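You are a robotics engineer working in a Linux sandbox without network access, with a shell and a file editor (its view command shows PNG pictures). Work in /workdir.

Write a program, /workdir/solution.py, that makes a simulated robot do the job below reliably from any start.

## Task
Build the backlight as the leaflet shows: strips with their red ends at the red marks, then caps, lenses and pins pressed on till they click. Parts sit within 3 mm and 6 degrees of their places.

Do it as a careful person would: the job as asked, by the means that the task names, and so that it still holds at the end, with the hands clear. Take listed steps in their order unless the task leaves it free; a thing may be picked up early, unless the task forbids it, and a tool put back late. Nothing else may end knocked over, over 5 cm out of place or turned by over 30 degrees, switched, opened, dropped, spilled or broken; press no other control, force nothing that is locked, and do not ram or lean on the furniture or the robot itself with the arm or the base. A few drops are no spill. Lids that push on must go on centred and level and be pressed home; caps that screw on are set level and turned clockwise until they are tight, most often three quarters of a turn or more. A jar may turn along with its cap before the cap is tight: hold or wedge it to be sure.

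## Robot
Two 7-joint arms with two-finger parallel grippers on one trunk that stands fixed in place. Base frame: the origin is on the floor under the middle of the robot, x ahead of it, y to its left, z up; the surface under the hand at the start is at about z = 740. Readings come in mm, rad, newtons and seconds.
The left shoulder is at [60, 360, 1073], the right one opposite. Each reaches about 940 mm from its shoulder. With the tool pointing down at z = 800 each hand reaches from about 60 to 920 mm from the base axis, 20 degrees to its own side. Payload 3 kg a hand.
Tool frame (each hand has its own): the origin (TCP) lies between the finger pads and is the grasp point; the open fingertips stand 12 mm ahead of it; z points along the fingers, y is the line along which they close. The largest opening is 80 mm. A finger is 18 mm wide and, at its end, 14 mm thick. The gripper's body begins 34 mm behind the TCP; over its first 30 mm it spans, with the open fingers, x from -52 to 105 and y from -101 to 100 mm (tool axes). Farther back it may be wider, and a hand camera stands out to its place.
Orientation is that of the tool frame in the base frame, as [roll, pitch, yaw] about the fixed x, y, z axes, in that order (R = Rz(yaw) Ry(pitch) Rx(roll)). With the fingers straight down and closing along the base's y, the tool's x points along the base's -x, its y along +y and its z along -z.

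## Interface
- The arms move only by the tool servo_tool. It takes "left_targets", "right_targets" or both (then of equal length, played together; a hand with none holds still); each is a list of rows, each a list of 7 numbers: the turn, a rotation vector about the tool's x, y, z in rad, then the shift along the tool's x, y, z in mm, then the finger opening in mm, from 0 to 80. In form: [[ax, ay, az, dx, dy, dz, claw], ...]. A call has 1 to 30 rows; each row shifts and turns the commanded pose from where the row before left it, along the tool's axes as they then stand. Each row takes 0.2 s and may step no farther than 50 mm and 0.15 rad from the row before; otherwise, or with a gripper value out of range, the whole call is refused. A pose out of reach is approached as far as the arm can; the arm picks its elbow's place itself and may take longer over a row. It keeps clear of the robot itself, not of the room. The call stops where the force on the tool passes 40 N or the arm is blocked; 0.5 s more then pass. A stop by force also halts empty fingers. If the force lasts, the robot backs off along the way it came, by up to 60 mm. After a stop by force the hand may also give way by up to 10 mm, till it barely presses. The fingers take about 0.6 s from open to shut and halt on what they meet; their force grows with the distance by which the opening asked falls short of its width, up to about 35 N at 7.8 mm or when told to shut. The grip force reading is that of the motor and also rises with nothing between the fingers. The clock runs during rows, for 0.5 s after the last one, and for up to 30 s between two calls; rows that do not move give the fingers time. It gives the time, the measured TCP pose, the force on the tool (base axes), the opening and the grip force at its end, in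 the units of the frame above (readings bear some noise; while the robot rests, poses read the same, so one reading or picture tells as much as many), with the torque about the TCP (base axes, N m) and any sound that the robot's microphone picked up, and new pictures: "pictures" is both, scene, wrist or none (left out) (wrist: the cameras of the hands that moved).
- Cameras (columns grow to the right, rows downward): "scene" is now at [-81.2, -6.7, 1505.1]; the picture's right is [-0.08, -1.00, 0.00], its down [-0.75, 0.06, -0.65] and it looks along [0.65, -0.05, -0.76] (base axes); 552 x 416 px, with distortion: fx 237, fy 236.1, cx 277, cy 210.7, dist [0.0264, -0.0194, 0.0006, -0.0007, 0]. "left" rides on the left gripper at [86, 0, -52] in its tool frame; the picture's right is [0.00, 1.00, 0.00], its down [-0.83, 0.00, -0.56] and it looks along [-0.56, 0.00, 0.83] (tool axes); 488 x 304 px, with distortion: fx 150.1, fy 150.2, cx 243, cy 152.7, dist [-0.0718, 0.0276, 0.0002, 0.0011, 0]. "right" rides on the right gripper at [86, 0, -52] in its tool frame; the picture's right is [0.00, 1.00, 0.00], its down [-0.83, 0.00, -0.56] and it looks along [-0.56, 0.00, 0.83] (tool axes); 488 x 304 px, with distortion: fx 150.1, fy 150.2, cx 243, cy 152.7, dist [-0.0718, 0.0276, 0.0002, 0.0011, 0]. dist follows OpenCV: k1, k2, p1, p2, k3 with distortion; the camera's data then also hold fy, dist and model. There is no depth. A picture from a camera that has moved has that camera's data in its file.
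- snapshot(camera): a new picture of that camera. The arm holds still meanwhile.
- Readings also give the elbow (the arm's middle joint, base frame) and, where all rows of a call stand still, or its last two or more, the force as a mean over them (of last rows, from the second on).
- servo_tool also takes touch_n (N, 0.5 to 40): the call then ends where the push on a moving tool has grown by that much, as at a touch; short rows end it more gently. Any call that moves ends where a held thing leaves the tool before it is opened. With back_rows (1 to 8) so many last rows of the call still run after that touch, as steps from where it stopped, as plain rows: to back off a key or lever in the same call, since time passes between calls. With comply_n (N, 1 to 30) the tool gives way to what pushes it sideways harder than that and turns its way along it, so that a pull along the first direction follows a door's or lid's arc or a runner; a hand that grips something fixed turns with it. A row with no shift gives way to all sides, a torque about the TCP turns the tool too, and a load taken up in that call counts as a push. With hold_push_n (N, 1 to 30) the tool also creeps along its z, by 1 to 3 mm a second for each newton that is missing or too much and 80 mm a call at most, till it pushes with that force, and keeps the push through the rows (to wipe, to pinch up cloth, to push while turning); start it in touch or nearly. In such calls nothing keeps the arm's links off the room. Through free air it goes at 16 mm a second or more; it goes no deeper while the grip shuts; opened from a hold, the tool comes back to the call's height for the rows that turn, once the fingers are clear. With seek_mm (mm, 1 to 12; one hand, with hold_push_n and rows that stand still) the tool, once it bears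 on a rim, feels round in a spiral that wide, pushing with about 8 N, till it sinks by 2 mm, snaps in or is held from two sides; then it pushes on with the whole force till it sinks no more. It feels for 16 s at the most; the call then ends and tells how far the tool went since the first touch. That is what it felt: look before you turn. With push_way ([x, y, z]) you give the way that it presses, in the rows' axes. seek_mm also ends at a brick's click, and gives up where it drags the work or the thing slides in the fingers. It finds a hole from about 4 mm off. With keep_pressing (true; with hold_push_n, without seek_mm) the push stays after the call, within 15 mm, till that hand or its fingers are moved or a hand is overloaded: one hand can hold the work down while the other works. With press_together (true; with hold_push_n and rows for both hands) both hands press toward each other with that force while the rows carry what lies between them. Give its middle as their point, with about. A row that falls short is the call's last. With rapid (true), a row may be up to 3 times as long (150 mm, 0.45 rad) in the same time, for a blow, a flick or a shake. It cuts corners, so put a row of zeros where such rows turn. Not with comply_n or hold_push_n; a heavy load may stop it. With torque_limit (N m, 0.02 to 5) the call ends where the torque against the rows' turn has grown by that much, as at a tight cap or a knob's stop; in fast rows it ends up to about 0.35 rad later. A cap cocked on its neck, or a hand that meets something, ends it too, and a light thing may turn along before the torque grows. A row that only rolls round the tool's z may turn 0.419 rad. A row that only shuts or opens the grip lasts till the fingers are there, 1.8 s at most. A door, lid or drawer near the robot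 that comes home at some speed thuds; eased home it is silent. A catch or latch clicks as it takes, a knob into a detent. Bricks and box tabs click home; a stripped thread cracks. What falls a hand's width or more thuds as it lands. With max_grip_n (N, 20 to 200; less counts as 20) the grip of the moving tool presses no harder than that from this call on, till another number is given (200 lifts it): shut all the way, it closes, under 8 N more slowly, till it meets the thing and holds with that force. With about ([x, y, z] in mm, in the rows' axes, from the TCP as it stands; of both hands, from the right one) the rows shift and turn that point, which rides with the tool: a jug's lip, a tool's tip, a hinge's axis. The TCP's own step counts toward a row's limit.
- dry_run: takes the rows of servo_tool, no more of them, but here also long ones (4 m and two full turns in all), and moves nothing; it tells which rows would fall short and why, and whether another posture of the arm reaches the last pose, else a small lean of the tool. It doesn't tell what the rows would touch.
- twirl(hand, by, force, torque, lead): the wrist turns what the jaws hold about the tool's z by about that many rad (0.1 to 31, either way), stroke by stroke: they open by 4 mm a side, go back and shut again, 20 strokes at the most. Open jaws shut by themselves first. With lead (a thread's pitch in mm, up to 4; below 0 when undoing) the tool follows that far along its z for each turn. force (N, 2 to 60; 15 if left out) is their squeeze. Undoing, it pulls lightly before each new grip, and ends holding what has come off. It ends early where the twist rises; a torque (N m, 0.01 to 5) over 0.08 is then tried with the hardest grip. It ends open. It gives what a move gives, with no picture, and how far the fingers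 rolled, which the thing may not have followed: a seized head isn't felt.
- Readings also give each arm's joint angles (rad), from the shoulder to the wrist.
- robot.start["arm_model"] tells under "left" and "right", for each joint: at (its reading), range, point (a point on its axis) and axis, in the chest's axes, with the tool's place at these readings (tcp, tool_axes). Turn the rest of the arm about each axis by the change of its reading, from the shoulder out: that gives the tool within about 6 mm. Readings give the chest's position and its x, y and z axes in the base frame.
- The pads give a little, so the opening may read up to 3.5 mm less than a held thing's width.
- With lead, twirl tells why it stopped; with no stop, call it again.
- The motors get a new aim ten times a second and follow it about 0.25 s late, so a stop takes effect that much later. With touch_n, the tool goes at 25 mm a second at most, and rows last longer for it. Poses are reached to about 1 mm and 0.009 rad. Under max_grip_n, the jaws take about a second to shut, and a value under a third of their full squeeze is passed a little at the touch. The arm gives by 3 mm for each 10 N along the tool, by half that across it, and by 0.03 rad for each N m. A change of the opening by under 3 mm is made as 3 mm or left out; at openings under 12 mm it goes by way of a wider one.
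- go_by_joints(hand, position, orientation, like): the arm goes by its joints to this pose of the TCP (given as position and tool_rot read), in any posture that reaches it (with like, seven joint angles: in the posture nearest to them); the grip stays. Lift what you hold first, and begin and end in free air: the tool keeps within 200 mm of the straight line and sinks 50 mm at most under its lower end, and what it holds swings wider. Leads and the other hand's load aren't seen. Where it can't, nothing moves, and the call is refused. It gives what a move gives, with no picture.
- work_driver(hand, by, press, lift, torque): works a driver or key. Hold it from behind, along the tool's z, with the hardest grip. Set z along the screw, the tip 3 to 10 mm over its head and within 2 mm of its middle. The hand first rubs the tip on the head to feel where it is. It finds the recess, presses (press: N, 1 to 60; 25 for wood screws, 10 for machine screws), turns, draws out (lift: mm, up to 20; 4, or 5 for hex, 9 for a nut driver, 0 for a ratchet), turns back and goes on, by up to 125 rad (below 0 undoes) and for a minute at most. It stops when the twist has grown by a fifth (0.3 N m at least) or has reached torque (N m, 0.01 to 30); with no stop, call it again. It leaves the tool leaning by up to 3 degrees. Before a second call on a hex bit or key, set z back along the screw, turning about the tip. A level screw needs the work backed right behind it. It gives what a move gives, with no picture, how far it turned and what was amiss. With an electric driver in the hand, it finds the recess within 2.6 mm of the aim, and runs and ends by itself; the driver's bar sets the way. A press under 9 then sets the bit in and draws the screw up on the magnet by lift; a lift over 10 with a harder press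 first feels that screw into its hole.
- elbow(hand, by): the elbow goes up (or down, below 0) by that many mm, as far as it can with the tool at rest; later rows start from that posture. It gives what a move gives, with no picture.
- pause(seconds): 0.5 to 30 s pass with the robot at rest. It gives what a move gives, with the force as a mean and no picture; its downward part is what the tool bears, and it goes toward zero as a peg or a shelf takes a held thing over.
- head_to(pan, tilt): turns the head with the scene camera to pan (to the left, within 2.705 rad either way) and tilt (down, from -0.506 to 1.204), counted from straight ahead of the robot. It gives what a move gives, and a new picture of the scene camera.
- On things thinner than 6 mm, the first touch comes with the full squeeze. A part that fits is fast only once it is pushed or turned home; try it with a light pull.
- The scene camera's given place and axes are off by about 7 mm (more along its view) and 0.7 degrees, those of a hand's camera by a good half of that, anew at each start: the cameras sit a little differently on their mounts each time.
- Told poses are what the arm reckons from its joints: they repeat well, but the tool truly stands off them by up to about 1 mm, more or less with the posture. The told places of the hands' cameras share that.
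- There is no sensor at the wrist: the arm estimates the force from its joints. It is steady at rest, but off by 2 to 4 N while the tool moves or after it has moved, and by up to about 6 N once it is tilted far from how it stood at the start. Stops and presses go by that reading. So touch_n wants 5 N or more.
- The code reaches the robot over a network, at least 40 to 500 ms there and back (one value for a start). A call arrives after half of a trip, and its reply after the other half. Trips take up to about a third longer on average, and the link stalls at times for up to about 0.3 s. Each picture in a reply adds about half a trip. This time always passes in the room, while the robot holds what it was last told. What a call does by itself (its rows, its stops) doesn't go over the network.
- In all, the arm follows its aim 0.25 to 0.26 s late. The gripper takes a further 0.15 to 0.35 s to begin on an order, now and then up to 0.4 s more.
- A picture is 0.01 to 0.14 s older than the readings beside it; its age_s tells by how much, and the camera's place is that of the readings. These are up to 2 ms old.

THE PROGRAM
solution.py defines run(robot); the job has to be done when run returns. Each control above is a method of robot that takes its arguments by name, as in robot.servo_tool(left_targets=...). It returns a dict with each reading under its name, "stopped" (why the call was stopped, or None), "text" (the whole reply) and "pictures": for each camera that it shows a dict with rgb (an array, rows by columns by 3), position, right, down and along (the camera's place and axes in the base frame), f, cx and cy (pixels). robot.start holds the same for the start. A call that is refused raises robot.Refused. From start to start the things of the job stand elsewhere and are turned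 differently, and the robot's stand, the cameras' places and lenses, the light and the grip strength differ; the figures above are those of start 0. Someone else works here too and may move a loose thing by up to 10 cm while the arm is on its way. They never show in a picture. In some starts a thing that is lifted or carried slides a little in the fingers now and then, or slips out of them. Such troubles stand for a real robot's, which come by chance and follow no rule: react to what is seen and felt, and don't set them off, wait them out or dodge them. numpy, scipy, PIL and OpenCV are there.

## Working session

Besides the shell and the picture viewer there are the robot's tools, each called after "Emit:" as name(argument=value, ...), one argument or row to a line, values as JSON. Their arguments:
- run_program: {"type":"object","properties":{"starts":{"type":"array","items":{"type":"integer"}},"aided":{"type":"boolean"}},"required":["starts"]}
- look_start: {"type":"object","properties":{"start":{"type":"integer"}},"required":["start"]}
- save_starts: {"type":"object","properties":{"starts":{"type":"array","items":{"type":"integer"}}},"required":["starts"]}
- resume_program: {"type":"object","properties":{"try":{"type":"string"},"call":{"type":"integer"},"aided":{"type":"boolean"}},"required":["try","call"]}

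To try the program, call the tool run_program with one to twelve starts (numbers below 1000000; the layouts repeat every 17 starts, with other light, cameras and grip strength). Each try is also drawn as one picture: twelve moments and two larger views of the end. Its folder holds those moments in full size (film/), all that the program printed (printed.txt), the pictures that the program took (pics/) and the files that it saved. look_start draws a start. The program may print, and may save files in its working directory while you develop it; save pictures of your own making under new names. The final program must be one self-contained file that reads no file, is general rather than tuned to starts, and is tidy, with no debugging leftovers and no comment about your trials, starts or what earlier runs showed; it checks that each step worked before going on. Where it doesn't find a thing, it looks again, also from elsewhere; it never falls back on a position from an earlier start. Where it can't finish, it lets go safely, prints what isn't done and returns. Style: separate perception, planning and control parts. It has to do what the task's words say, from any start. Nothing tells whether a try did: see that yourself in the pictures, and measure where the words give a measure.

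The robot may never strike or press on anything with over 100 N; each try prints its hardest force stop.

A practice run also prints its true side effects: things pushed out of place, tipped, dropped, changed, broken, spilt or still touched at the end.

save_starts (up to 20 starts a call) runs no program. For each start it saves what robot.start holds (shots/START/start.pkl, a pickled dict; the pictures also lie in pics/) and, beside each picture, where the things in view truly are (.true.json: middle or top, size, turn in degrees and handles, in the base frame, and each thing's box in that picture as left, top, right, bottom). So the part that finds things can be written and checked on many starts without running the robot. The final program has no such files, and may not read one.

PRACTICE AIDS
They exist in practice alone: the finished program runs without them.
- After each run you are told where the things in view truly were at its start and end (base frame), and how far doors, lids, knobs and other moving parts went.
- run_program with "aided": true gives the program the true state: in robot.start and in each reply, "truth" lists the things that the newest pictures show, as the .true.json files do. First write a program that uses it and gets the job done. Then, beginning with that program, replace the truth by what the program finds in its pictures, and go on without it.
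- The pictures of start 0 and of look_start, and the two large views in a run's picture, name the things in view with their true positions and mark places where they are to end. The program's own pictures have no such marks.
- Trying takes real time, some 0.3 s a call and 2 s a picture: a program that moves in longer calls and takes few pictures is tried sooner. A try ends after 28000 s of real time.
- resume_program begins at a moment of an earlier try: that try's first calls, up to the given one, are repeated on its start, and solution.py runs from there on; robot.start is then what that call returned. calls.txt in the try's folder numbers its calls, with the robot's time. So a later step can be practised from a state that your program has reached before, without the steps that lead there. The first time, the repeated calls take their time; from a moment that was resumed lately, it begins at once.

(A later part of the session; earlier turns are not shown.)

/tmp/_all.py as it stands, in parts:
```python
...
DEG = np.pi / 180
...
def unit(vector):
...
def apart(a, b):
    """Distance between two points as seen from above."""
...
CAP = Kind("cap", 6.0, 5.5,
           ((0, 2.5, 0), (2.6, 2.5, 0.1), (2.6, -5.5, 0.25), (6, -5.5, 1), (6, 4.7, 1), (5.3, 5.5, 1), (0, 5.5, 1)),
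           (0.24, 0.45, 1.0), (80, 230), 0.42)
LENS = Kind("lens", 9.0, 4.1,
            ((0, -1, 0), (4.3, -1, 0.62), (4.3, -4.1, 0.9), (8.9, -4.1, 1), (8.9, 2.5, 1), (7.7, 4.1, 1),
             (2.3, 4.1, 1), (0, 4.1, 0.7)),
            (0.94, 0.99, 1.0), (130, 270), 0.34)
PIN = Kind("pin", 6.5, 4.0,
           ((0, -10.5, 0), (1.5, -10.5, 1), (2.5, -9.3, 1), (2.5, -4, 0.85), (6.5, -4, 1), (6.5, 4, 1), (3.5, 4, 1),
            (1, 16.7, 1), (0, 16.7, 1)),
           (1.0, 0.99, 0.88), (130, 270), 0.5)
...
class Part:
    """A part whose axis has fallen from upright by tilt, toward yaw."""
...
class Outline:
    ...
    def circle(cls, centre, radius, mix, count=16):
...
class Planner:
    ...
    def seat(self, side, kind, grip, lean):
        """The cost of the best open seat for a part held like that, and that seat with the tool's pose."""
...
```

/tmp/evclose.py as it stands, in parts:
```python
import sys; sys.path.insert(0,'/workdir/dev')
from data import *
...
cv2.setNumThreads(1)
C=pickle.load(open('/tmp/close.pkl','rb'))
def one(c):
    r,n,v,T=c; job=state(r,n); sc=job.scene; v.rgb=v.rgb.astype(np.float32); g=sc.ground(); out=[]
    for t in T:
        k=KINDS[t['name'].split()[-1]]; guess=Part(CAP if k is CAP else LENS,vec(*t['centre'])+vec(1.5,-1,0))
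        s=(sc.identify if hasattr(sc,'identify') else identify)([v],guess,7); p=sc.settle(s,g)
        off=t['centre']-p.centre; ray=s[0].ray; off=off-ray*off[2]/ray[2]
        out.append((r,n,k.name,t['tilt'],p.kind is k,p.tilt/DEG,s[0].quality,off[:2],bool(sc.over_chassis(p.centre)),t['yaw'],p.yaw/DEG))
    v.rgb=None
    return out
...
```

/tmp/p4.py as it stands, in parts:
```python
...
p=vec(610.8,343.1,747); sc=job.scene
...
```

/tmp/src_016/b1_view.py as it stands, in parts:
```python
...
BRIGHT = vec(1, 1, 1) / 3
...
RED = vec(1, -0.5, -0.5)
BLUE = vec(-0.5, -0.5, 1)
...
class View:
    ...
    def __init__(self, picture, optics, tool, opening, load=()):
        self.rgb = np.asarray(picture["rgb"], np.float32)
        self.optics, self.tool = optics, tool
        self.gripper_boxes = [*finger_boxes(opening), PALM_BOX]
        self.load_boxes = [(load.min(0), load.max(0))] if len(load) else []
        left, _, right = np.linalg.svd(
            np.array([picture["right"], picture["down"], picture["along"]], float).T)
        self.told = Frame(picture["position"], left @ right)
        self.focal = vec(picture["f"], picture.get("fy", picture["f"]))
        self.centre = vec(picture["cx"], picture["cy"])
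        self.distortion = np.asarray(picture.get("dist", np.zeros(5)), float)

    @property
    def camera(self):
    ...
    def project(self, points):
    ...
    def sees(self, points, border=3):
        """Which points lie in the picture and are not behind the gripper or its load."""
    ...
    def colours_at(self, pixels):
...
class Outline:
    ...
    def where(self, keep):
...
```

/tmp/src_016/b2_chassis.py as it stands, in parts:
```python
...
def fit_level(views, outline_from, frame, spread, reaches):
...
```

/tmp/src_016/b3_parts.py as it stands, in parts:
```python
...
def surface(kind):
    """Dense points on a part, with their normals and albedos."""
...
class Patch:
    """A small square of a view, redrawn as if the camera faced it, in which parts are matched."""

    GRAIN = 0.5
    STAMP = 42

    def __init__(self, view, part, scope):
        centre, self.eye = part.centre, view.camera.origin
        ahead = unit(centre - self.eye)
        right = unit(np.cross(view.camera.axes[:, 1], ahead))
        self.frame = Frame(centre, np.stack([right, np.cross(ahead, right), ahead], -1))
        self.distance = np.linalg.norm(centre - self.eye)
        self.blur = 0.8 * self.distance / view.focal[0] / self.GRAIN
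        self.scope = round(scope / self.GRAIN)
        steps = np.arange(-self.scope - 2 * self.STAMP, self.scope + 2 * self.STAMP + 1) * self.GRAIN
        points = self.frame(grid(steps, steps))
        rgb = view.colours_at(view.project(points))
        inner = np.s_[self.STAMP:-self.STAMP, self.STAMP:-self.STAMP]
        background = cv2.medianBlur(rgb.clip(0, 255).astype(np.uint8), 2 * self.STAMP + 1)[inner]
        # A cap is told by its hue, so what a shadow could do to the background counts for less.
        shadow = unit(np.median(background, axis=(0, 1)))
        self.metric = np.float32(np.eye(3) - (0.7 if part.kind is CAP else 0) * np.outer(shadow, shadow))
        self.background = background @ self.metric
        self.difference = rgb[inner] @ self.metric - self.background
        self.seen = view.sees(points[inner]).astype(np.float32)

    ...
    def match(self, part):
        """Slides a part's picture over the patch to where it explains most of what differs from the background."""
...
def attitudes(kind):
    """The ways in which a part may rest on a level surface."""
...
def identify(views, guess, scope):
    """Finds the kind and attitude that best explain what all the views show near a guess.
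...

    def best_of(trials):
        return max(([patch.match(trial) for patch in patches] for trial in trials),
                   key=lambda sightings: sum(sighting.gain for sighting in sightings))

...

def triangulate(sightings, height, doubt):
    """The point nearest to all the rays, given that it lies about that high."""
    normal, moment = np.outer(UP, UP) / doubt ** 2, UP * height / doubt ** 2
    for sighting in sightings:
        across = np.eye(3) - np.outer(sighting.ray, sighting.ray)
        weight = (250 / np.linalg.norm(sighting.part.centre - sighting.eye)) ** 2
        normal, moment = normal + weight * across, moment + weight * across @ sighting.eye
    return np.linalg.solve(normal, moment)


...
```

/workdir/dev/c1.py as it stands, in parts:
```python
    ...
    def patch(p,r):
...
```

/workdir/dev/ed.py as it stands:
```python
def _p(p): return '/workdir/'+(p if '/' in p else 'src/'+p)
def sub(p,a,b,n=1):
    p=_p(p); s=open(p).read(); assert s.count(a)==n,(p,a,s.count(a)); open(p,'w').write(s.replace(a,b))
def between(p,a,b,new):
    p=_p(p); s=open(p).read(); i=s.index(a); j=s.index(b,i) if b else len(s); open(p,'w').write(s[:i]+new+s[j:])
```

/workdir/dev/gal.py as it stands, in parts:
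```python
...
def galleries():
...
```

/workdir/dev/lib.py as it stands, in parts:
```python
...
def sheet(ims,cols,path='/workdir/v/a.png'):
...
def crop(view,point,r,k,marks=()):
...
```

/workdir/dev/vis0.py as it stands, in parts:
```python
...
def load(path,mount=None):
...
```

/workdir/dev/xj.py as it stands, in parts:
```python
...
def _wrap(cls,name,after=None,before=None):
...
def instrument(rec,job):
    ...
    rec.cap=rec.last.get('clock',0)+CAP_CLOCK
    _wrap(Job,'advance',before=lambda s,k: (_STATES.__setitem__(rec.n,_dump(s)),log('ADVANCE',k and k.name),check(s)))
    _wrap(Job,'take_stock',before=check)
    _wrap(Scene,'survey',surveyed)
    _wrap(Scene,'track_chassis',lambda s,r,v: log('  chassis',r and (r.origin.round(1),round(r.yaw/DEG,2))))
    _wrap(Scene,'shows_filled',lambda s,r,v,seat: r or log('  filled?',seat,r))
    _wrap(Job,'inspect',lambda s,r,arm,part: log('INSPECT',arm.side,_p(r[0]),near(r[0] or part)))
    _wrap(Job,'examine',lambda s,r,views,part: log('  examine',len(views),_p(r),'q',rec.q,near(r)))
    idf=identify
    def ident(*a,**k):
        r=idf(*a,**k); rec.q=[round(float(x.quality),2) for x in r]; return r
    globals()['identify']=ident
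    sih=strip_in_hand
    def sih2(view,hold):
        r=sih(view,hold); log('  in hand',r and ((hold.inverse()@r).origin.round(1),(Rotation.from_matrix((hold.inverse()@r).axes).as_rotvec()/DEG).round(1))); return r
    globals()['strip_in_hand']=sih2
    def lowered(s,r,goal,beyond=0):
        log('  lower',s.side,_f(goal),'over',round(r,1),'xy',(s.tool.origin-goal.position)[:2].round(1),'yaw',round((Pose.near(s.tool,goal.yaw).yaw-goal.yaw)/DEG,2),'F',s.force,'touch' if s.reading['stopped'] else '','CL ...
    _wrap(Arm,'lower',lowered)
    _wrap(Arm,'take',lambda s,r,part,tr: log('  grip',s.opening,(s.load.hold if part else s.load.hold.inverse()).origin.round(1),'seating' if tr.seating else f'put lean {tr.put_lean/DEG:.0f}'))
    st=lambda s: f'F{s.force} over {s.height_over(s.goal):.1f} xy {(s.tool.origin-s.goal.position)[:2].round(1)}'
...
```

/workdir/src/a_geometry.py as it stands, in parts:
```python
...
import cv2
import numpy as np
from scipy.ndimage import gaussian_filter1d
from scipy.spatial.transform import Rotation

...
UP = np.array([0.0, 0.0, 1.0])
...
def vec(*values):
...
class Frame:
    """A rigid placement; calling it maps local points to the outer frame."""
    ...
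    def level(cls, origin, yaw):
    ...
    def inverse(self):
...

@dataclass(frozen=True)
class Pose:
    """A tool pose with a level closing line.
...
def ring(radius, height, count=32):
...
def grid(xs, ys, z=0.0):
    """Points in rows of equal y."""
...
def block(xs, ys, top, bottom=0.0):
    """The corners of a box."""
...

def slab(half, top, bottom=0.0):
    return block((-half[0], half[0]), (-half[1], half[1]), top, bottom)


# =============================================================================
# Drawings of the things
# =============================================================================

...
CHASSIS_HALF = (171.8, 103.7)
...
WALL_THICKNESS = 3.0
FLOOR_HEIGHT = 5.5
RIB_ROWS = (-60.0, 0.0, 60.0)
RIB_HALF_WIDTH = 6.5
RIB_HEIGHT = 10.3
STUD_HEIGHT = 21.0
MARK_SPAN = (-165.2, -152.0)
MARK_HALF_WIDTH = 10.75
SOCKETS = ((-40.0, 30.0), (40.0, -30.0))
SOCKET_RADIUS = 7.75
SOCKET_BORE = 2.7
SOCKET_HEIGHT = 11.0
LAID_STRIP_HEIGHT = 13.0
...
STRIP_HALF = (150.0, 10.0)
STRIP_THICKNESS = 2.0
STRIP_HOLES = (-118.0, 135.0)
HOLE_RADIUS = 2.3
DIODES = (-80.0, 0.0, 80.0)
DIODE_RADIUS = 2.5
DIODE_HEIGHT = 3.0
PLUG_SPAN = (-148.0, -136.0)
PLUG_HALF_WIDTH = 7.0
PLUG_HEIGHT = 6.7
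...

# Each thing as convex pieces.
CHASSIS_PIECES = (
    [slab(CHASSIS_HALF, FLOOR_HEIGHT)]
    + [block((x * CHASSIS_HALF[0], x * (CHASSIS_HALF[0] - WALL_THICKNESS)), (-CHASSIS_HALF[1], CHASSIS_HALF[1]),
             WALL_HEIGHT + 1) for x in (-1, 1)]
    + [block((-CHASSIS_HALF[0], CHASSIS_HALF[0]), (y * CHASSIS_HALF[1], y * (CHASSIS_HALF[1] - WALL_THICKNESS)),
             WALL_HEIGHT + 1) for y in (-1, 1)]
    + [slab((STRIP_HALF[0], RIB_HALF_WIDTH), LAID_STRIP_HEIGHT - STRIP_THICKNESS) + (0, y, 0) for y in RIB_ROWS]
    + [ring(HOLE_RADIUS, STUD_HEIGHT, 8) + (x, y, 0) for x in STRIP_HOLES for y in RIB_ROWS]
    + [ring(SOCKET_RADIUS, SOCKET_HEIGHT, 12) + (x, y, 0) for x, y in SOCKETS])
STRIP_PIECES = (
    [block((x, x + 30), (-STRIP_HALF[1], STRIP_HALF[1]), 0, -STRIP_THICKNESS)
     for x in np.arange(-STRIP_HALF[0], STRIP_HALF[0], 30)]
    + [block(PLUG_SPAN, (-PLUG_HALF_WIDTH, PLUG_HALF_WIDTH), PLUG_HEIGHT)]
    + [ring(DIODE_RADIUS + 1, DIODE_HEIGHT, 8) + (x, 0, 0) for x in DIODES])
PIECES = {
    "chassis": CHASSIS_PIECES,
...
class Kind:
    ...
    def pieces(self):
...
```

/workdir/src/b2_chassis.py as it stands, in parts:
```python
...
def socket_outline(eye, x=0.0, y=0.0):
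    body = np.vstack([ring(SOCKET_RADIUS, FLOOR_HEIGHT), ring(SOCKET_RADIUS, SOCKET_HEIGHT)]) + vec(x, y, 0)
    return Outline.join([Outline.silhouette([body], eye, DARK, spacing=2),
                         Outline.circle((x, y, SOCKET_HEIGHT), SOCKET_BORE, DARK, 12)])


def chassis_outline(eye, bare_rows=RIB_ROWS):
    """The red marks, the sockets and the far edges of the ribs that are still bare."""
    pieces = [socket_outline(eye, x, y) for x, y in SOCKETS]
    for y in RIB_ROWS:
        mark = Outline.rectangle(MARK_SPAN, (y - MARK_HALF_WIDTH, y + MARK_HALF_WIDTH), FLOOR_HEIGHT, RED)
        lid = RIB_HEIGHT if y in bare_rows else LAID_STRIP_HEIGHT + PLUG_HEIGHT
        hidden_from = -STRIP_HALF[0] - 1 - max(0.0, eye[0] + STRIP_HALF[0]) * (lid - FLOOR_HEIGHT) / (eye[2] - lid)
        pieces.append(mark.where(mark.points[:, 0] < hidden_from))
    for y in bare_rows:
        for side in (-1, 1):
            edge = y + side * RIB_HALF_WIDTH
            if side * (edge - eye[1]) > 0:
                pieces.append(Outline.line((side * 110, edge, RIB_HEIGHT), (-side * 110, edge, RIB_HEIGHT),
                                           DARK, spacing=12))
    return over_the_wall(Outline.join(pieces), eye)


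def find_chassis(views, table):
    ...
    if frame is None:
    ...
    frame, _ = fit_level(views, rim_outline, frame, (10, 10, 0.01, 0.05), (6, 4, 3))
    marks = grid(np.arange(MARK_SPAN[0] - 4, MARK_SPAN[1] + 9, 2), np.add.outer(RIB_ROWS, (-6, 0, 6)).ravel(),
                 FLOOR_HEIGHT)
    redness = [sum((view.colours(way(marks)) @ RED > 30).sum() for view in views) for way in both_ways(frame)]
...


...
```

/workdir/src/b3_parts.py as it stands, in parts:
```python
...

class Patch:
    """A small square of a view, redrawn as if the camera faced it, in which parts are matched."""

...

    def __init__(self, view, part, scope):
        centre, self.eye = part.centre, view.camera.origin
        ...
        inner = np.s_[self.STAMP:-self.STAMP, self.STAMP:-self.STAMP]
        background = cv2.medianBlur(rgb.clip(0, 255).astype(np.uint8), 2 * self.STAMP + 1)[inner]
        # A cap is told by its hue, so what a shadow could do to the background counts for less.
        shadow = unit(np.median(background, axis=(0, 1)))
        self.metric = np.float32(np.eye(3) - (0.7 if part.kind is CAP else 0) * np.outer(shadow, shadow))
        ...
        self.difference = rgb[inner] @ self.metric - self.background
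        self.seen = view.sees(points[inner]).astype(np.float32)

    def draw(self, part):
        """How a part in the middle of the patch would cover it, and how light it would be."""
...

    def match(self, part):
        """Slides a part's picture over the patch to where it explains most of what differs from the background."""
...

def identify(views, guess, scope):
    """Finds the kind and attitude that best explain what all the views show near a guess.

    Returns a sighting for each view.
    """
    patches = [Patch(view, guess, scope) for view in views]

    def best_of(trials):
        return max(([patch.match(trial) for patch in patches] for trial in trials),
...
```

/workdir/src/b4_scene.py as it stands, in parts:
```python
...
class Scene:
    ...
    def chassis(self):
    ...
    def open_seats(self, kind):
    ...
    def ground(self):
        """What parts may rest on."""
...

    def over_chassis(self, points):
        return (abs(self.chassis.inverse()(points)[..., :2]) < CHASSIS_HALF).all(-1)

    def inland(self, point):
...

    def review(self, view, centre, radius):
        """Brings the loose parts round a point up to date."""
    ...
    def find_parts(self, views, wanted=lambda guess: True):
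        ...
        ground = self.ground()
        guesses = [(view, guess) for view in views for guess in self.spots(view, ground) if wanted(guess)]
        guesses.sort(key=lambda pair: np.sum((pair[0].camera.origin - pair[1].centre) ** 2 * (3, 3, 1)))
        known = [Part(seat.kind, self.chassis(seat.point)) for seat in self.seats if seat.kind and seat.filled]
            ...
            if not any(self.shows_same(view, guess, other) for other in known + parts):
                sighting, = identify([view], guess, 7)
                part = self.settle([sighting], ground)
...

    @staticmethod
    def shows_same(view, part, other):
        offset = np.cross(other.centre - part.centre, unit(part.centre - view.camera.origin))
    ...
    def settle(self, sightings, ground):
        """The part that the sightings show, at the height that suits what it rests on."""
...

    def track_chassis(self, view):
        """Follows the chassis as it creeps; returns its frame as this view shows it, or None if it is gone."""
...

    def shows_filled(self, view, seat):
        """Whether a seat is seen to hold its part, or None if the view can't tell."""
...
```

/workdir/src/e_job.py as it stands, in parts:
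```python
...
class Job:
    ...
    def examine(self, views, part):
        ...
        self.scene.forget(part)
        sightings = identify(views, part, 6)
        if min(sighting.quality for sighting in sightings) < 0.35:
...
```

```bash
cd /workdir && cat > /tmp/e2.py <<'EOF'
import sys; sys.path.insert(0,'/workdir/dev')
from ed import *
sub('a_geometry.py','FLOOR_HEIGHT = 5.5\n','FLOOR_HEIGHT = 3.5\n')
sub('a_geometry.py','MARK_HALF_WIDTH = 10.75\n','MARK_HALF_WIDTH = 10.75\nMARK_HEIGHT = 5.5\n')
sub('b2_chassis.py','ring(SOCKET_RADIUS, FLOOR_HEIGHT), ring','ring(SOCKET_RADIUS, MARK_HEIGHT), ring')
sub('b2_chassis.py','y + MARK_HALF_WIDTH), FLOOR_HEIGHT, RED)','y + MARK_HALF_WIDTH), MARK_HEIGHT, RED)')
sub('b2_chassis.py','(lid - FLOOR_HEIGHT)','(lid - MARK_HEIGHT)')
sub('b2_chassis.py','''.ravel(),
                 FLOOR_HEIGHT)''','''.ravel(),
                 MARK_HEIGHT)''')
sub('a_geometry.py','''    + [ring(SOCKET_RADIUS, SOCKET_HEIGHT, 12) + (x, y, 0) for x, y in SOCKETS])
STRIP_PIECES = (
    [block((x, x + 30), (-STRIP_HALF[1], STRIP_HALF[1]), 0, -STRIP_THICKNESS)
     for x in np.arange(-STRIP_HALF[0], STRIP_HALF[0], 30)]
    + [block(PLUG_SPAN, (-PLUG_HALF_WIDTH, PLUG_HALF_WIDTH), PLUG_HEIGHT)]
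    + [ring(DIODE_RADIUS + 1, DIODE_HEIGHT, 8) + (x, 0, 0) for x in DIODES])
''','''    + CHASSIS_DETAILS)
STRIP_DETAILS = ([block(PLUG_SPAN, (-PLUG_HALF_WIDTH, PLUG_HALF_WIDTH), PLUG_HEIGHT)]
                 + [post(DIODE_RADIUS + 1, DIODE_HEIGHT, 0, x, 0) for x in DIODES])
STRIP_PIECES = STRIP_DETAILS + [block((x, x + 30), (-STRIP_HALF[1], STRIP_HALF[1]), 0, -STRIP_THICKNESS)
                                for x in np.arange(-STRIP_HALF[0], STRIP_HALF[0], 30)]
''')
sub('a_geometry.py','''    + [ring(HOLE_RADIUS, STUD_HEIGHT, 8) + (x, y, 0) for x in STRIP_HOLES for y in RIB_ROWS]
''','')
sub('a_geometry.py','''# Each thing as convex pieces.
''','''# Each thing as convex pieces.
CHASSIS_DETAILS = (
    [post(HOLE_RADIUS, STUD_HEIGHT, RIB_HEIGHT, x, y) for x in STRIP_HOLES for y in RIB_ROWS]
    + [post(SOCKET_RADIUS, SOCKET_HEIGHT, FLOOR_HEIGHT, x, y) for x, y in SOCKETS]
    + [block(MARK_SPAN, (y - MARK_HALF_WIDTH, y + MARK_HALF_WIDTH), MARK_HEIGHT, FLOOR_HEIGHT) for y in RIB_ROWS])
''')
sub('a_geometry.py','''def slab(half, top, bottom=0.0):
    return block((-half[0], half[0]), (-half[1], half[1]), top, bottom)
''','''def slab(half, top, bottom=0.0):
    return block((-half[0], half[0]), (-half[1], half[1]), top, bottom)


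def post(radius, top, bottom, x, y):
    return np.vstack([ring(radius, top, 12), ring(radius, bottom, 12)]) + (x, y, 0)
''')
sub('b3_parts.py','''class Patch:
''','''def running_median(image, known, half=30, stride=3):
    """The median of the known pixels within half of each one along its row."""
    padded = np.pad(np.where(known[..., None], image, np.nan), ((0, 0), (half, half), (0, 0)), constant_values=np.nan)
    windows = np.sort(sliding_window_view(padded, 2 * half + 1, axis=1)[:, ::stride])
    middle = np.isfinite(windows).sum(-1, keepdims=True) // 2
    medians = np.nan_to_num(np.take_along_axis(windows, middle, -1)[..., 0])
    return cv2.resize(medians, image.shape[1::-1])


class Backdrop:
    """How the chassis and its surroundings would look in a view with nothing small in them.

    The view is drawn as a plan.  All that is large runs along the chassis, or
    across it at the ends, so a running median that way leaves only that.
    """

    HALF = (200, 132)

    def __init__(self, view, chassis, details):
        self.eye, self.chassis = chassis.inverse()(view.camera.origin), chassis
        plan = grid(*(np.arange(-half, half + 1) for half in self.HALF), SOCKET_HEIGHT)
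        self.points = chassis(plan)
        self.plain = np.ones(plan.shape[:2], np.float32)
        for piece in details:
            cv2.fillConvexPoly(self.plain, cv2.convexHull(self.cells(chassis(piece)).round().astype(np.int32)), 0)
        self.plain = cv2.erode(self.plain, cv2.getStructuringElement(cv2.MORPH_ELLIPSE, (5, 5)))
        self.known = view.sees(self.points) & (self.plain > 0)
        colours = view.colours_at(view.project(self.points))
        ends = self.cells(chassis([(side * STRIP_HALF[0], 0, LAID_STRIP_HEIGHT) for side in (-1, 1)]))[:, 0]
        between = (ends[0] <= plan[..., 0] + self.HALF[0]) & (plan[..., 0] + self.HALF[0] <= ends[1])
        across = running_median(colours.swapaxes(0, 1), self.known.T).swapaxes(0, 1)
        self.colours = np.where(between[..., None], running_median(colours, self.known & between), across)
        self.difference = (colours - self.colours) * self.known[..., None]

    def cells(self, points):
        """Where the lines of sight to some points cross the plan."""
        rays = self.chassis.inverse()(points) - self.eye
        crossings = self.eye + rays * (SOCKET_HEIGHT - self.eye[2]) / np.minimum(rays[..., 2:], -1)
        return (crossings[..., :2] + self.HALF).astype(np.float32)

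    def behind(self, points, elsewhere):
        """The backdrop's colours behind some points, or else those given, and whether it is plain there."""
        cells = self.cells(points)
        colours = cv2.remap(self.colours, cells, None, cv2.INTER_LINEAR, np.float32(elsewhere), cv2.BORDER_TRANSPARENT)
        return colours, cv2.remap(self.plain, cells, None, cv2.INTER_NEAREST, borderValue=1)

    def spots(self):
        """The points at which something of a part's size differs most from the backdrop."""
        smooth = cv2.GaussianBlur(self.difference, (0, 0), 1.2)
        oddness = np.hypot(smooth @ BRIGHT, 3 * (smooth @ BLUE)) / (self.colours @ BRIGHT + 40)
        oddness = cv2.GaussianBlur(oddness.clip(0, 0.3), (0, 0), 5)
        return self.points[(oddness == cv2.dilate(oddness, np.ones((13, 13)))) & (oddness > 0.075)]


class Patch:
''')
sub('a_geometry.py','import numpy as np\n','import numpy as np\nfrom numpy.lib.stride_tricks import sliding_window_view\n')
sub('b3_parts.py','def __init__(self, view, part, scope):','def __init__(self, view, part, scope, backdrop=None):')
sub('b3_parts.py','''2 * self.STAMP + 1)[inner]
''','''2 * self.STAMP + 1)[inner]
        background, plain = backdrop.behind(points[inner], background) if backdrop else (background, 1)
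''')
sub('b3_parts.py','self.seen = view.sees(points[inner]).astype(np.float32)','self.seen = np.float32(view.sees(points[inner]) * plain)')
between('b3_parts.py','    def draw(self, part):','    def match(self, part):','''    def paint(self, offsets, shades, blur):
        """Draws points, given from the middle of the patch, the nearer over the farther."""
        local = offsets @ self.frame.axes
        cells = np.round(local[:, :2] / (1 + local[:, 2:] / self.distance) / self.GRAIN).astype(int) + self.STAMP
        order = np.argsort(-local[:, 2])
        order = order[((cells >= 0) & (cells <= 2 * self.STAMP)).all(1)[order]]
        layers = np.zeros((2, 2 * self.STAMP + 1, 2 * self.STAMP + 1), np.float32)
        layers[0, cells[order, 1], cells[order, 0]] = 1
        layers[1, cells[order, 1], cells[order, 0]] = shades[order]
        return [cv2.GaussianBlur(layer, (0, 0), blur) for layer in layers]

    def draw(self, part):
        """How a part in the middle of the patch, with its shadow, would cover it, and how light it would be."""
        points, normals, albedos = surface(part.kind)
        turn = part.frame.axes
        offsets = points @ turn.T
        shades = albedos * np.interp(normals @ turn[2], (-1, 0, 1), (0.1, part.kind.side_light, 1))
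        cover, light = self.paint(offsets, shades, self.blur)
        shadow, _ = self.paint(offsets * (1, 1, 0) - part.clearance * UP, shades, HALO[1] / self.GRAIN)
        return cover + HALO[0] * shadow * (1 - cover), light

''')
sub('b3_parts.py','''@dataclass
class Sighting:''','''HALO = [0.8, 3.5]
@dataclass
class Sighting:''')
sub('b3_parts.py','''def identify(views, guess, scope):
    """Finds the kind and attitude that best explain what all the views show near a guess.

    Returns a sighting for each view.
    """
    patches = [Patch(view, guess, scope) for view in views]

    def best_of''','''def best_sightings(patches, guess):
    """Finds the kind and attitude that best explain all the patches; returns a sighting for each."""
    def best_of''')
sub('b4_scene.py','sighting, = identify([view], guess, 7)','sighting, = self.identify([view], guess, 7)')
sub('e_job.py','sightings = identify(views, part, 6)','sightings = self.scene.identify(views, part, 6)')
sub('b4_scene.py','''    def over_chassis(self, points):
        return (abs(self.chassis.inverse()(points)[..., :2]) < CHASSIS_HALF).all(-1)
''','''    def over_chassis(self, points, margin=0.0):
        return (abs(self.chassis.inverse()(points)[..., :2]) < vec(*CHASSIS_HALF) + margin).all(-1)
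''')
sub('b4_scene.py','''    @staticmethod
    def shows_same(''','''    def identify(self, views, guess, scope):
        """What the views show within scope of a guess, as a sighting for each."""
        near = self.over_chassis(guess.centre, 20)
        return best_sightings([Patch(view, guess, scope, self.backdrop(view) if near else None) for view in views], guess)

    def backdrop(self, view):
        if view.backdrop is None:
            details = CHASSIS_DETAILS + [piece + seat.point for seat in self.seats if seat.filled
                                         for piece in (seat.kind.pieces if seat.kind else STRIP_DETAILS)]
            view.backdrop = Backdrop(view, self.chassis_in(view) or self.chassis, details)
        return view.backdrop

    @staticmethod
    def shows_same(''')
between('b4_scene.py','    def track_chassis(self, view):','    def shows_filled(','''    def chassis_in(self, view):
        """The chassis' frame as a view shows it, or None if it is not about where it was."""
        fits = []
        for shift in ((0, 0, 0), (5, 0, 0), (-5, 0, 0), (0, 5, 0), (0, -5, 0)):
            fits.append(fit_level([view], self.chassis_features, self.chassis @ Frame(shift), (2, 2, 0.7, 0.01),
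                                  (6, 4, 2, 2)))
            if fits[-1][1].support > 0.8:
                break
        frame, fit = max(fits, key=lambda pair: pair[1].support)
        return frame if fit.support > 0.48 and fit.count > 24 else None

    def track_chassis(self, view):
        """Follows the chassis as it creeps; returns what chassis_in does."""
        frame = self.chassis_in(view)
        if frame:
            self.furniture["chassis"] = Frame.level((*frame.origin[:2], self.table), frame.yaw)
        return frame

''')
sub('b1_view.py','''        self.distortion = np.asarray(picture.get("dist", np.zeros(5)), float)
''','''        self.distortion = np.asarray(picture.get("dist", np.zeros(5)), float)
        self.backdrop = None
''')
sub('dev/xj.py','''    idf=identify
    def ident(*a,**k):
        r=idf(*a,**k); rec.q=[round(float(x.quality),2) for x in r]; return r
    globals()['identify']=ident
''','''    _wrap(Scene,'identify',lambda s,r,*a: setattr(rec,'q',[round(float(x.quality),2) for x in r]))
''')
EOF
python3 /tmp/e2.py && sed -i 's/v.rgb=v.rgb.astype(np.float32);/v.rgb=v.rgb.astype(np.float32); v.backdrop=None;/; s/^C=pickle/import os; _all.HALO[:]=eval(os.environ.get("H","_all.HALO"))\nC=pickle/' /tmp/evclose.py && for h in "0,3.5" "0.8,3.5" "0.8,2.5"; do echo $h; H=$h python3 /tmp/evclose.py h$h; done
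```

```text
0,3.5
('cap', 0, False) 11 wrong kind 0 tilt err>20: 0 med 0.0 q [0.91 0.92 0.93] err [0.9  1.47 1.49]
('cap', 0, True) 1 wrong kind 0 tilt err>20: 1 med 95.0 q [0.92 0.92 0.92] err [2.08 2.08 2.08]
('cap', 90, False) 5 wrong kind 0 tilt err>20: 0 med 1.0 q [0.84 0.85 0.9 ] err [1.53 1.56 1.58]
('cap', 180, False) 4 wrong kind 0 tilt err>20: 0 med 0.0 q [0.9  0.91 0.93] err [0.42 1.23 1.58]
('cap', 180, True) 2 wrong kind 0 tilt err>20: 0 med 0.0 q [0.9  0.91 0.92] err [1.26 1.49 1.55]
('lens', 0, False) 31 wrong kind 0 tilt err>20: 0 med 0.0 q [0.91 0.96 0.98] err [1.31 2.04 2.23]
('lens', 90, False) 24 wrong kind 0 tilt err>20: 0 med 5.0 q [0.77 0.81 0.89] err [1.12 2.67 3.16]
('lens', 180, False) 7 wrong kind 0 tilt err>20: 0 med 0.0 q [0.91 0.92 0.94] err [1.79 2.25 2.26]
('pin', 0, False) 6 wrong kind 0 tilt err>20: 0 med 0.0 q [0.8  0.87 0.95] err [1.1  2.15 2.52]
('pin', 90, False) 36 wrong kind 1 tilt err>20: 1 med 0.0 q [0.59 0.73 0.84] err [3.52 5.01 5.75]
0.8,3.5
('cap', 0, False) 11 wrong kind 0 tilt err>20: 1 med 0.0 q [0.95 0.96 0.97] err [0.88 1.5  1.52]
('cap', 0, True) 1 wrong kind 0 tilt err>20: 1 med 90.0 q [0.89 0.89 0.89] err [2.32 2.32 2.32]
('cap', 90, False) 5 wrong kind 0 tilt err>20: 0 med 4.0 q [0.89 0.89 0.95] err [1.47 1.62 1.63]
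('cap', 180, False) 4 wrong kind 0 tilt err>20: 0 med 0.0 q [0.95 0.95 0.96] err [0.43 1.25 1.6 ]
('cap', 180, True) 2 wrong kind 0 tilt err>20: 0 med 0.0 q [0.95 0.96 0.96] err [1.32 1.65 1.73]
('lens', 0, False) 31 wrong kind 0 tilt err>20: 0 med 0.0 q [0.92 0.97 0.99] err [1.31 2.04 2.25]
('lens', 90, False) 24 wrong kind 0 tilt err>20: 1 med 5.0 q [0.85 0.87 0.94] err [1.64 3.37 4.43]
('lens', 180, False) 7 wrong kind 0 tilt err>20: 0 med 0.0 q [0.93 0.94 0.97] err [1.81 2.28 2.3 ]
('pin', 0, False) 6 wrong kind 0 tilt err>20: 0 med 0.0 q [0.83 0.89 0.96] err [1.1  2.15 2.51]
('pin', 90, False) 36 wrong kind 0 tilt err>20: 1 med 0.0 q [0.85 0.9  0.95] err [3.55 4.95 5.82]
0.8,2.5
('cap', 0, False) 11 wrong kind 0 tilt err>20: 1 med 0.0 q [0.95 0.95 0.96] err [0.88 1.49 1.52]
('cap', 0, True) 1 wrong kind 0 tilt err>20: 1 med 95.0 q [0.89 0.89 0.89] err [2.45 2.45 2.45]
('cap', 90, False) 5 wrong kind 0 tilt err>20: 0 med 5.0 q [0.88 0.88 0.94] err [1.49 1.56 1.61]
('cap', 180, False) 4 wrong kind 0 tilt err>20: 0 med 0.0 q [0.94 0.94 0.96] err [0.42 1.25 1.6 ]
('cap', 180, True) 2 wrong kind 0 tilt err>20: 0 med 0.0 q [0.94 0.95 0.95] err [1.31 1.63 1.71]
('lens', 0, False) 31 wrong kind 0 tilt err>20: 0 med 0.0 q [0.92 0.96 0.98] err [1.31 2.04 2.24]
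('lens', 90, False) 24 wrong kind 0 tilt err>20: 1 med 5.0 q [0.84 0.86 0.93] err [1.44 2.82 4.54]
('lens', 180, False) 7 wrong kind 0 tilt err>20: 0 med 0.0 q [0.92 0.93 0.96] err [1.82 2.28 2.31]
('pin', 0, False) 6 wrong kind 0 tilt err>20: 0 med 0.0 q [0.82 0.89 0.96] err [1.1  2.16 2.54]
('pin', 90, False) 36 wrong kind 0 tilt err>20: 1 med 0.0 q [0.85 0.88 0.94] err [3.54 4.88 5.75]
```

```bash
cd /workdir && cat > /tmp/bad.py <<'EOF'
import sys; sys.path.insert(0,'/workdir/dev')
from data import *
R=pickle.load(open(f'/tmp/ev_{sys.argv[1]}.pkl','rb')); C={(c[0],c[1]):c for c in pickle.load(open('/tmp/close.pkl','rb'))}
ims=[]
for x in R:
    if abs(x[3]-x[5])>14 or not x[4] or (x[2]=='lens' and np.linalg.norm(x[7])>3):
        r,n,v,T=C[x[0],x[1]]; v.rgb=v.rgb.astype(np.float32); t=[t for t in T if t['tilt']==x[3] and t['yaw']==x[9]][0]
        print(x[:4],round(x[5]),round(x[6],2),x[7],x[9],round(x[10]),(v.camera.origin-t['centre']).round())
        ims.append(cv2.resize(crop(v,vec(*t['centre']),22,5),(200,200)))
sheet(ims,7)
EOF
python3 /tmp/bad.py h0.8,3.5
```

```text
('013_start18', 162, 'lens', 95) 115 0.86 [2.2 3.4] 142.0 51 [ 21.  72. 138.]
('013_start18', 175, 'lens', 95) 115 0.87 [3.07 3.2 ] 142.0 54 [ 58.  45. 139.]
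('013_start21', 210, 'cap', 0) 90 0.89 [-2.31 -0.15] 164.0 76 [-48.  22. 100.]
('013_start26', 108, 'cap', 0) 100 0.96 [0.26 0.49] -18.0 112 [ -3.   2. 129.]
('013_start31', 254, 'lens', 90) 120 0.85 [1.37 3.25] -1.0 80 [  1.  77. 135.]
('015_start23', 237, 'pin', 64) 85 0.85 [ 1.72 -3.27] 89.0 289 [35. 54. 98.]
```

View /workdir/v/a.png

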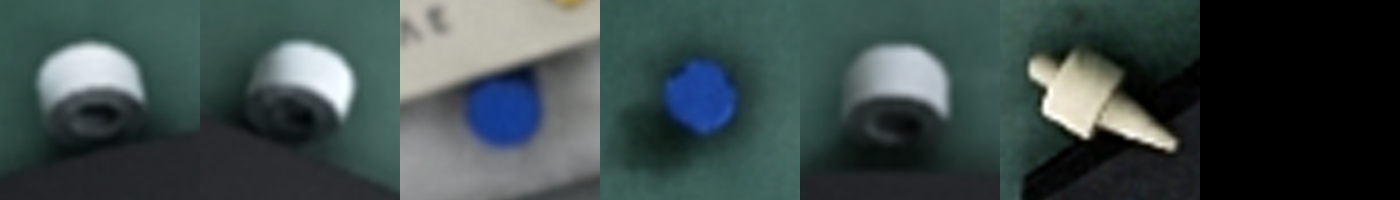

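```bash
cd /workdir && cat > /tmp/e3.py <<'EOF'
import sys; sys.path.insert(0,'/workdir/dev')
from ed import *
between('b3_parts.py','    def best_of(trials):','def triangulate(','''    def merit(sightings):
        tilt = sightings[0].part.tilt
        likelihood = 1.0 if tilt in (0, np.pi) else HALO[2] if tilt == np.pi / 2 else HALO[2] - HALO[3]
        return likelihood * sum(sighting.gain for sighting in sightings)

    def best_of(trials):
        return max(([patch.match(trial) for patch in patches] for trial in trials), key=merit)

    def refined(best, *steps):
        for name, step in steps:
            part = best[0].part
            best = best_of(replace(part, **{name: getattr(part, name) + k * step * DEG}) for k in (0, -1, 1, -2, 2))
        return best

    kinds = [CAP] if guess.kind is CAP else [LENS, PIN]
    best = best_of(Part(kind, guess.centre, *attitude) for kind in kinds for attitude in attitudes(kind))
    if best[0].part.tilt == np.pi / 2:
        best = refined(best, ("yaw", 6), ("tilt", 15), ("yaw", 3))
        best = refined(best, *[("tilt", 5)] * (best[0].part.tilt != np.pi / 2), ("yaw", 1.5))
    return best


''')
sub('b3_parts.py','HALO = [0.8, 3.5]','HALO = [0.8, 3.5, 0.99, 0.03, 0.7]')
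sub('b3_parts.py','(0.7 if part.kind is CAP else 0)','(HALO[4] if part.kind is CAP else 0)')
EOF
python3 /tmp/e3.py; for h in "0.8,3.2,0.99,0.03,0.7" "0.8,3.2,0.98,0.06,0.3"; do echo $h; H=$h python3 /tmp/evclose.py x; python3 /tmp/bad.py x; done
```

```text
0.8,3.2,0.99,0.03,0.7
('cap', 0, False) 11 wrong kind 0 tilt err>20: 0 med 0.0 q [0.95 0.96 0.97] err [0.88 1.5  1.52]
('cap', 0, True) 1 wrong kind 0 tilt err>20: 1 med 90.0 q [0.89 0.89 0.89] err [2.35 2.35 2.35]
('cap', 90, False) 5 wrong kind 0 tilt err>20: 0 med 5.0 q [0.88 0.89 0.94] err [1.43 1.64 1.68]
('cap', 180, False) 4 wrong kind 0 tilt err>20: 0 med 0.0 q [0.95 0.95 0.96] err [0.43 1.25 1.6 ]
('cap', 180, True) 2 wrong kind 0 tilt err>20: 0 med 0.0 q [0.95 0.95 0.96] err [1.32 1.64 1.72]
('lens', 0, False) 31 wrong kind 0 tilt err>20: 0 med 0.0 q [0.92 0.97 0.99] err [1.31 2.04 2.25]
('lens', 90, False) 24 wrong kind 0 tilt err>20: 1 med 0.0 q [0.85 0.86 0.93] err [0.91 2.42 4.42]
('lens', 180, False) 7 wrong kind 0 tilt err>20: 0 med 0.0 q [0.92 0.94 0.96] err [1.81 2.28 2.3 ]
('pin', 0, False) 6 wrong kind 0 tilt err>20: 0 med 0.0 q [0.83 0.89 0.96] err [1.1  2.15 2.52]
('pin', 90, False) 36 wrong kind 0 tilt err>20: 1 med 0.0 q [0.82 0.89 0.94] err [3.68 5.02 5.81]
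('013_start18', 175, 'lens', 95) 115 0.87 [3.05 3.19] 142.0 54 [ 58.  45. 139.]
('013_start21', 210, 'cap', 0) 90 0.89 [-2.35 -0.09] 164.0 74 [-48.  22. 100.]
('013_start31', 254, 'lens', 90) 120 0.85 [1.38 3.25] -1.0 80 [  1.  77. 135.]
('015_start23', 237, 'pin', 64) 90 0.82 [ 1.64 -3.26] 89.0 286 [35. 54. 98.]
0.8,3.2,0.98,0.06,0.3
('cap', 0, False) 11 wrong kind 0 tilt err>20: 5 med 0.0 q [0.9  0.92 0.95] err [0.88 1.26 1.64]
('cap', 0, True) 1 wrong kind 0 tilt err>20: 1 med 90.0 q [0.87 0.87 0.87] err [3.15 3.15 3.15]
('cap', 90, False) 5 wrong kind 0 tilt err>20: 0 med 5.0 q [0.73 0.77 0.89] err [1.67 1.77 1.8 ]
('cap', 180, False) 4 wrong kind 0 tilt err>20: 0 med 0.0 q [0.93 0.93 0.94] err [0.43 1.17 1.47]
('cap', 180, True) 2 wrong kind 0 tilt err>20: 0 med 0.0 q [0.98 0.98 0.98] err [1.21 1.46 1.52]
('lens', 0, False) 31 wrong kind 0 tilt err>20: 0 med 0.0 q [0.92 0.97 0.99] err [1.31 2.04 2.25]
('lens', 90, False) 24 wrong kind 0 tilt err>20: 0 med 0.0 q [0.79 0.85 0.93] err [0.91 1.52 2.61]
('lens', 180, False) 7 wrong kind 0 tilt err>20: 0 med 0.0 q [0.92 0.94 0.96] err [1.81 2.28 2.3 ]
('pin', 0, False) 6 wrong kind 0 tilt err>20: 0 med 0.0 q [0.83 0.89 0.96] err [1.1  2.15 2.52]
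('pin', 90, False) 36 wrong kind 0 tilt err>20: 1 med 0.0 q [0.82 0.89 0.94] err [3.68 5.02 5.81]
('013_start19', 71, 'cap', 0) 90 0.94 [-0.28  0.77] -72.0 86 [ -0.  -1. 124.]
('013_start21', 135, 'cap', 0) 90 0.95 [ 0.13 -0.54] -138.0 274 [ -0.   4. 124.]
('013_start21', 210, 'cap', 0) 90 0.87 [-3.15  0.1 ] 164.0 74 [-48.  22. 100.]
('013_start24', 341, 'cap', 0) 90 0.95 [ 0.89 -1.37] -54.0 46 [  2.  -6. 122.]
('013_start26', 108, 'cap', 0) 90 0.92 [ 0.4  -0.09] -18.0 294 [ -3.   2. 129.]
('013_start30', 62, 'cap', 0) 90 0.9 [-0.51  0.86] 114.0 120 [ -7.  -4. 131.]
('015_start23', 237, 'pin', 64) 90 0.82 [ 1.64 -3.26] 89.0 286 [35. 54. 98.]
```

```bash
cd /workdir && cat > /tmp/e4.py <<'EOF'
import sys; sys.path.insert(0,'/workdir/dev')
from ed import *
sub('b3_parts.py','HALO = [0.8, 3.5, 0.99, 0.03, 0.7]\n','')
sub('b3_parts.py','HALO[4]','0.7')
sub('b3_parts.py','HALO[2] if tilt == np.pi / 2 else HALO[2] - HALO[3]','0.99 if tilt == np.pi / 2 else 0.94')
sub('b3_parts.py','HALO[1] / self.GRAIN','self.SHADOW_WIDTH / self.GRAIN')
sub('b3_parts.py','HALO[0] * shadow','self.SHADOW_DEPTH * shadow')
sub('b3_parts.py','    STAMP = 42\n','    STAMP = 42\n    SHADOW_WIDTH, SHADOW_DEPTH = 3.2, 0.8\n')
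sub('b4_scene.py','''    def review(self, view''','''    def strays(self, view):
        """Guesses at pale parts that have fallen into the chassis, as far as a view looks down into it."""
        eye = view.camera.origin
        if not self.open_seats(None) and self.over_chassis(eye, eye[2] - self.table):
            for spot in self.backdrop(view).spots():
                if self.over_chassis(spot) and unit(eye - spot)[2] > 0.72:
                    yield Part(LENS, spot)

    def review(self, view''')
sub('b4_scene.py','''        guesses = [(view, guess) for view in views for guess in self.spots(view, ground) if wanted(guess)]
''','''        guesses = [(view, guess) for view in views for guess in (*self.spots(view, ground), *self.strays(view))
                   if wanted(guess)]
''')
EOF
python3 /tmp/e4.py; sed -i 's/^import os; _all.HALO.*//' /tmp/evclose.py; python3 /tmp/p4.py | head -1
cat > /tmp/g4.py <<'EOF'
import sys; sys.path.insert(0,'/workdir/dev')
from gal import *
ims=[]
for s,job,V,T in galleries():
    sc=job.scene; inv=sc.chassis.inverse(); g=sc.ground()
    print(s,[(t['name'][-4:],inv(t['centre']).round().astype(int).tolist(),t['tilt']) for t in T])
    for j,v in enumerate(V):
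        t0=time.time(); G=list(sc.strays(v)); t1=time.time(); row=[]
        b=sc.backdrop(v); im=(128+b.difference*1.5).clip(0,255).astype(np.uint8).copy()
        for guess in G:
            x,=sc.identify([v],guess,7); p=sc.settle([x],g)
            t=min(T,key=lambda t:apart(t['centre'],p.centre)); d=apart(t['centre'],p.centre)
            row.append(f"{'T' if d<9 else '-'}{p.kind.name[0]}{p.tilt/DEG:.0f}:{x.quality:.2f}/{x.gain/1e3:.0f}"+(f"d{d:.1f}" if d<9 else str(inv(p.centre)[:2].round().astype(int).tolist()).replace(' ','')))
            cv2.circle(im,tuple(b.cells(guess.centre).round().astype(int).tolist()),12,(0,255,0) if x.quality>0.6 else (255,0,0),1)
        print(' ',j,round(v.camera.origin[2]-740),f'{t1-t0:.1f}s',*row)
        if j in (0,1,2,7): ims.append(im)
sheet(ims,4)
EOF
python3 /tmp/g4.py
```

```text
[('lens', array([621., 404., 743.]), 0, 0), ('pin', array([611., 343., 747.]), 70, 299)] [677.83 270.37 739.3 ]
22 [('lens', [103, -20, 7], 0), ('lens', [151, 27, 7], 0), ('lens', [-28, -83, 7], 0), ('lens', [-20, 85, 7], 0), ('lens', [-65, -81, 7], 0)]
  0 212 0.3s -l90:0.44/1173[-160,-103] Tp0:0.71/1371d1.0 Tl0:0.75/1326d2.2 -l90:-0.00/-123[-159,-70] -p90:-0.00/-29[-158,-57] Tl0:0.72/1450d2.6 -p130:-0.00/-7[-158,0] -p90:0.00/532[9,4] -l65:0.00/6[-158,59] -l75:-0.00/-113[-158,69] Tl0:0.73/1039d1.6 -p0:0.07/32[-168,112]
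  1 217 0.3s -l90:0.49/1015[161,-102] Tl0:0.82/3892d0.8 Tl0:0.69/2715d1.5 -p0:0.75/2073[51,-82] -p90:0.00/378[142,-54] Tl0:0.69/1070d0.4 Tl0:0.99/3115d0.5 Tl0:0.85/3199d1.4 -l90:-0.31/-150[157,104]
  2 215 0.3s -l90:0.52/1354[161,-102] Tl0:0.80/5063d0.8 Tl0:0.67/2977d1.6 -p0:0.77/2338[51,-82] -p90:0.34/280[142,-54] Tl0:0.75/1522d0.6 -p105:0.71/554[144,6] Tl0:0.91/3084d0.8 -p90:0.00/142[145,70] Tl0:0.90/3667d0.9 -p0:0.06/33[165,109]
  3 156 0.2s Tp0:-0.07/-149d1.3 -p0:-0.00/-33[-146,-53] -p0:-0.00/-79[-158,4] -p90:0.00/83[-140,7] -p0:-0.00/-118[-159,60] -p0:-1.36/-348[-153,75] Tl0:0.72/1231d0.8 -p0:-0.35/-123[-170,111] -p105:-0.00/-202[36,107]
  4 156 0.2s -p90:0.00/1329[52,-87] -p80:0.00/1[140,-51] Tl0:0.30/437d2.0 -p0:-0.00/-218[3,9] Tl0:0.91/3178d0.8 Tl0:0.81/3745d1.3 -p0:0.00/236[157,109]
  5 156 0.2s -l90:0.34/989[162,-102] -p0:0.83/2268[51,-81] -p55:-2.08/-490[150,-71] Tl0:0.19/379d0.5 -p0:0.00/347[4,6]
  6 156 0.2s -p90:0.00/1212[-167,-109] Tl0:0.77/2464d1.4 Tl0:0.72/1952d1.3 -p0:-0.00/-26[-158,-58] -p0:-8.74/-980[-173,-18] -p0:-0.00/-39[-158,-2] -l105:0.13/32[-166,59]
  7 169 0.2s Tl0:0.69/2055d0.7 Tl0:0.00/1349d1.3 -p0:0.67/1068[58,-81] -p90:0.00/414[35,-25] Tl0:0.72/2447d0.5
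26 [('lens', [-158, 59, 10], 159), ('lens', [84, -33, 8], 0), ('lens', [103, 90, 8], 180), ('lens', [-22, -3, 17], 0), ('lens', [83, 39, 8], 0), (' pin', [88, 93, 15], 46)]
  0 269 0.2s -p90:0.33/749[-175,-107] -p0:0.00/415[-109,-59] -p0:0.00/185[157,-47] Tl0:0.42/463d1.6 Tl75:0.81/1653d6.8 -p100:0.00/33[148,0] -p0:0.81/1922[-53,40] Tl0:0.50/796d0.4 Tl0:0.00/1329d2.6 Tp55:0.88/3506d3.2 -l90:0.00/74[167,103] -p90:0.00/759[-172,109]
  1 209 0.2s -l90:0.45/1262[-161,-104] -l90:0.00/299[-149,-70] Tp0:0.67/827d0.7 -p90:0.00/293[43,-23] Tl180:0.19/258d1.3 -p0:0.76/1258[-60,44] Tl90:0.00/1223d1.7 -l90:0.37/885[-161,105]
  2 209 0.2s -p0:-0.13/-52[162,-106] -p90:0.71/1025[155,-69] -p90:0.00/1458[142,-60] Tl0:0.74/1920d0.5 -p0:-1.74/-550[153,-17] Tl0:0.89/5229d0.5 -l90:0.00/1489[-56,45] Tl70:0.64/2473d5.2 -p0:0.00/708[10,54] -p125:0.51/460[148,57] -p130:-0.17/-96[154,71] Tp60:0.94/4327d2.6 -l90:0.54/780[162,103]
  3 149 0.2s -p0:-0.00/-116[-159,-56] -l90:-0.00/-433[-35,-52] Tp90:0.00/1636d5.4 -p0:-0.00/-18[-163,5] -l0:0.58/1904[-58,41] Tl0:0.00/2402d2.1 -l90:0.00/310[-165,101]
  4 149 0.2s -p90:0.00/904[143,-59] -p90:0.00/232[160,-41] Tl0:0.00/2170d2.4 Tl0:0.90/3142d0.5 -p90:0.00/342[151,-3] Tl75:0.68/2166d5.8 -p0:0.00/585[11,57] -p90:0.00/750[147,55] -p90:-0.50/-302[153,72] Tp65:0.81/3059d2.9 -l90:0.35/382[165,103]
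  5 149 0.2s -p90:0.00/651[144,-61] Tl75:0.72/2107d5.3 -l90:0.00/1627[-13,-7] -l90:0.00/755[142,-3] Tl0:0.88/5802d0.7 -p90:0.02/9[142,50]
  6 149 0.2s -p0:-0.00/-119[-159,-62] -l90:-10.31/-862[-173,-40] -p0:-0.00/-103[-161,-4] Tl0:0.46/806d1.2 -p0:0.83/4462[-59,46]
  7 164 0.2s Tl0:0.74/1920d0.4 -p90:0.00/407[8,3] -p90:0.79/1853[-55,40] Tl0:0.82/2059d1.2 Tp55:0.82/3315d0.9
28 [('lens', [36, -15, 13], 83), ('lens', [88, 30, 8], 0), ('lens', [57, -25, 8], 0)]
  0 264 0.2s -p130:0.26/415[158,-102] -p90:0.00/452[72,-65] -p90:0.00/630[-4,-55] Tp115:0.69/1900d5.4 Tl0:0.66/2002d1.6 -l90:0.00/673[-8,0] -p90:0.38/652[132,15] -p90:0.00/391[-43,24] Tl0:0.88/2607d0.1 -l90:0.88/3723[130,35] -p90:0.00/673[-125,59] -p90:0.00/831[126,57] -p130:0.12/43[-150,75] -p90:0.00/635[167,106]
  1 203 0.2s -l90:0.29/262[-165,-105] -p0:0.36/417[-156,-78] -p90:0.00/1060[-6,-64] -p125:0.00/31[-160,-59] -l90:0.00/897[-123,-58] Tl90:0.00/3235d4.4 Tp90:0.77/3132d4.9 -p0:0.00/997[-7,-2] -l60:0.00/24[-159,-1] -p90:0.00/788[-121,1] Tl0:0.95/7723d0.8 -p90:0.00/1017[-44,33] -p65:0.00/58[-158,56] -p90:0.00/1027[-122,60] -p105:0.62/344[-150,76]
  2 204 0.2s -p50:0.60/1290[155,-101] -p90:-0.18/-106[141,-53] Tl75:0.60/1107d5.2 Tl70:0.95/1960d4.1 -p0:0.00/470[130,-2] Tl0:0.70/1167d0.6 -p90:0.80/1771[134,35] -p90:0.00/361[-44,35] -l90:0.49/1102[161,102]
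  3 143 0.2s -p0:-0.00/-34[-159,3] -p90:0.00/801[-123,1] -p0:-0.00/-113[-159,56] -p90:0.00/1255[-125,61]
  4 144 0.2s Tl0:0.79/1988d1.1 Tp90:0.00/908d6.5 -p90:0.00/87[140,7] Tl0:0.74/2301d0.5 -l90:0.82/4850[130,35] -p90:0.14/544[116,40] -p50:-0.23/-60[146,70] -p75:0.22/544[166,107]
  5 144 0.2s -l90:0.29/771[152,-99] Tl90:0.95/3827d2.9 -p90:-0.24/-222[140,-8] -p90:0.00/928[131,1] Tl0:0.82/2586d0.9 -p90:0.78/3472[133,35]
  6 144 0.2s -p0:-0.62/-291[-167,-112] -p0:-0.00/-126[-159,-59] -p90:0.00/810[-122,-59] -p90:0.00/260[-143,-52] Tl75:0.72/3124d4.6 -p0:0.00/697[-8,-2] -p90:0.00/979[-125,0] -p0:-0.00/-42[-179,35]
  7 157 0.2s -l90:0.00/914[70,-60] Tl90:0.94/4587d2.9 -p90:0.00/592[-7,-3] -p0:0.00/509[124,-6] -p90:0.00/393[-42,25] Tl0:0.88/3563d0.4 -l90:0.82/5222[129,32]
```

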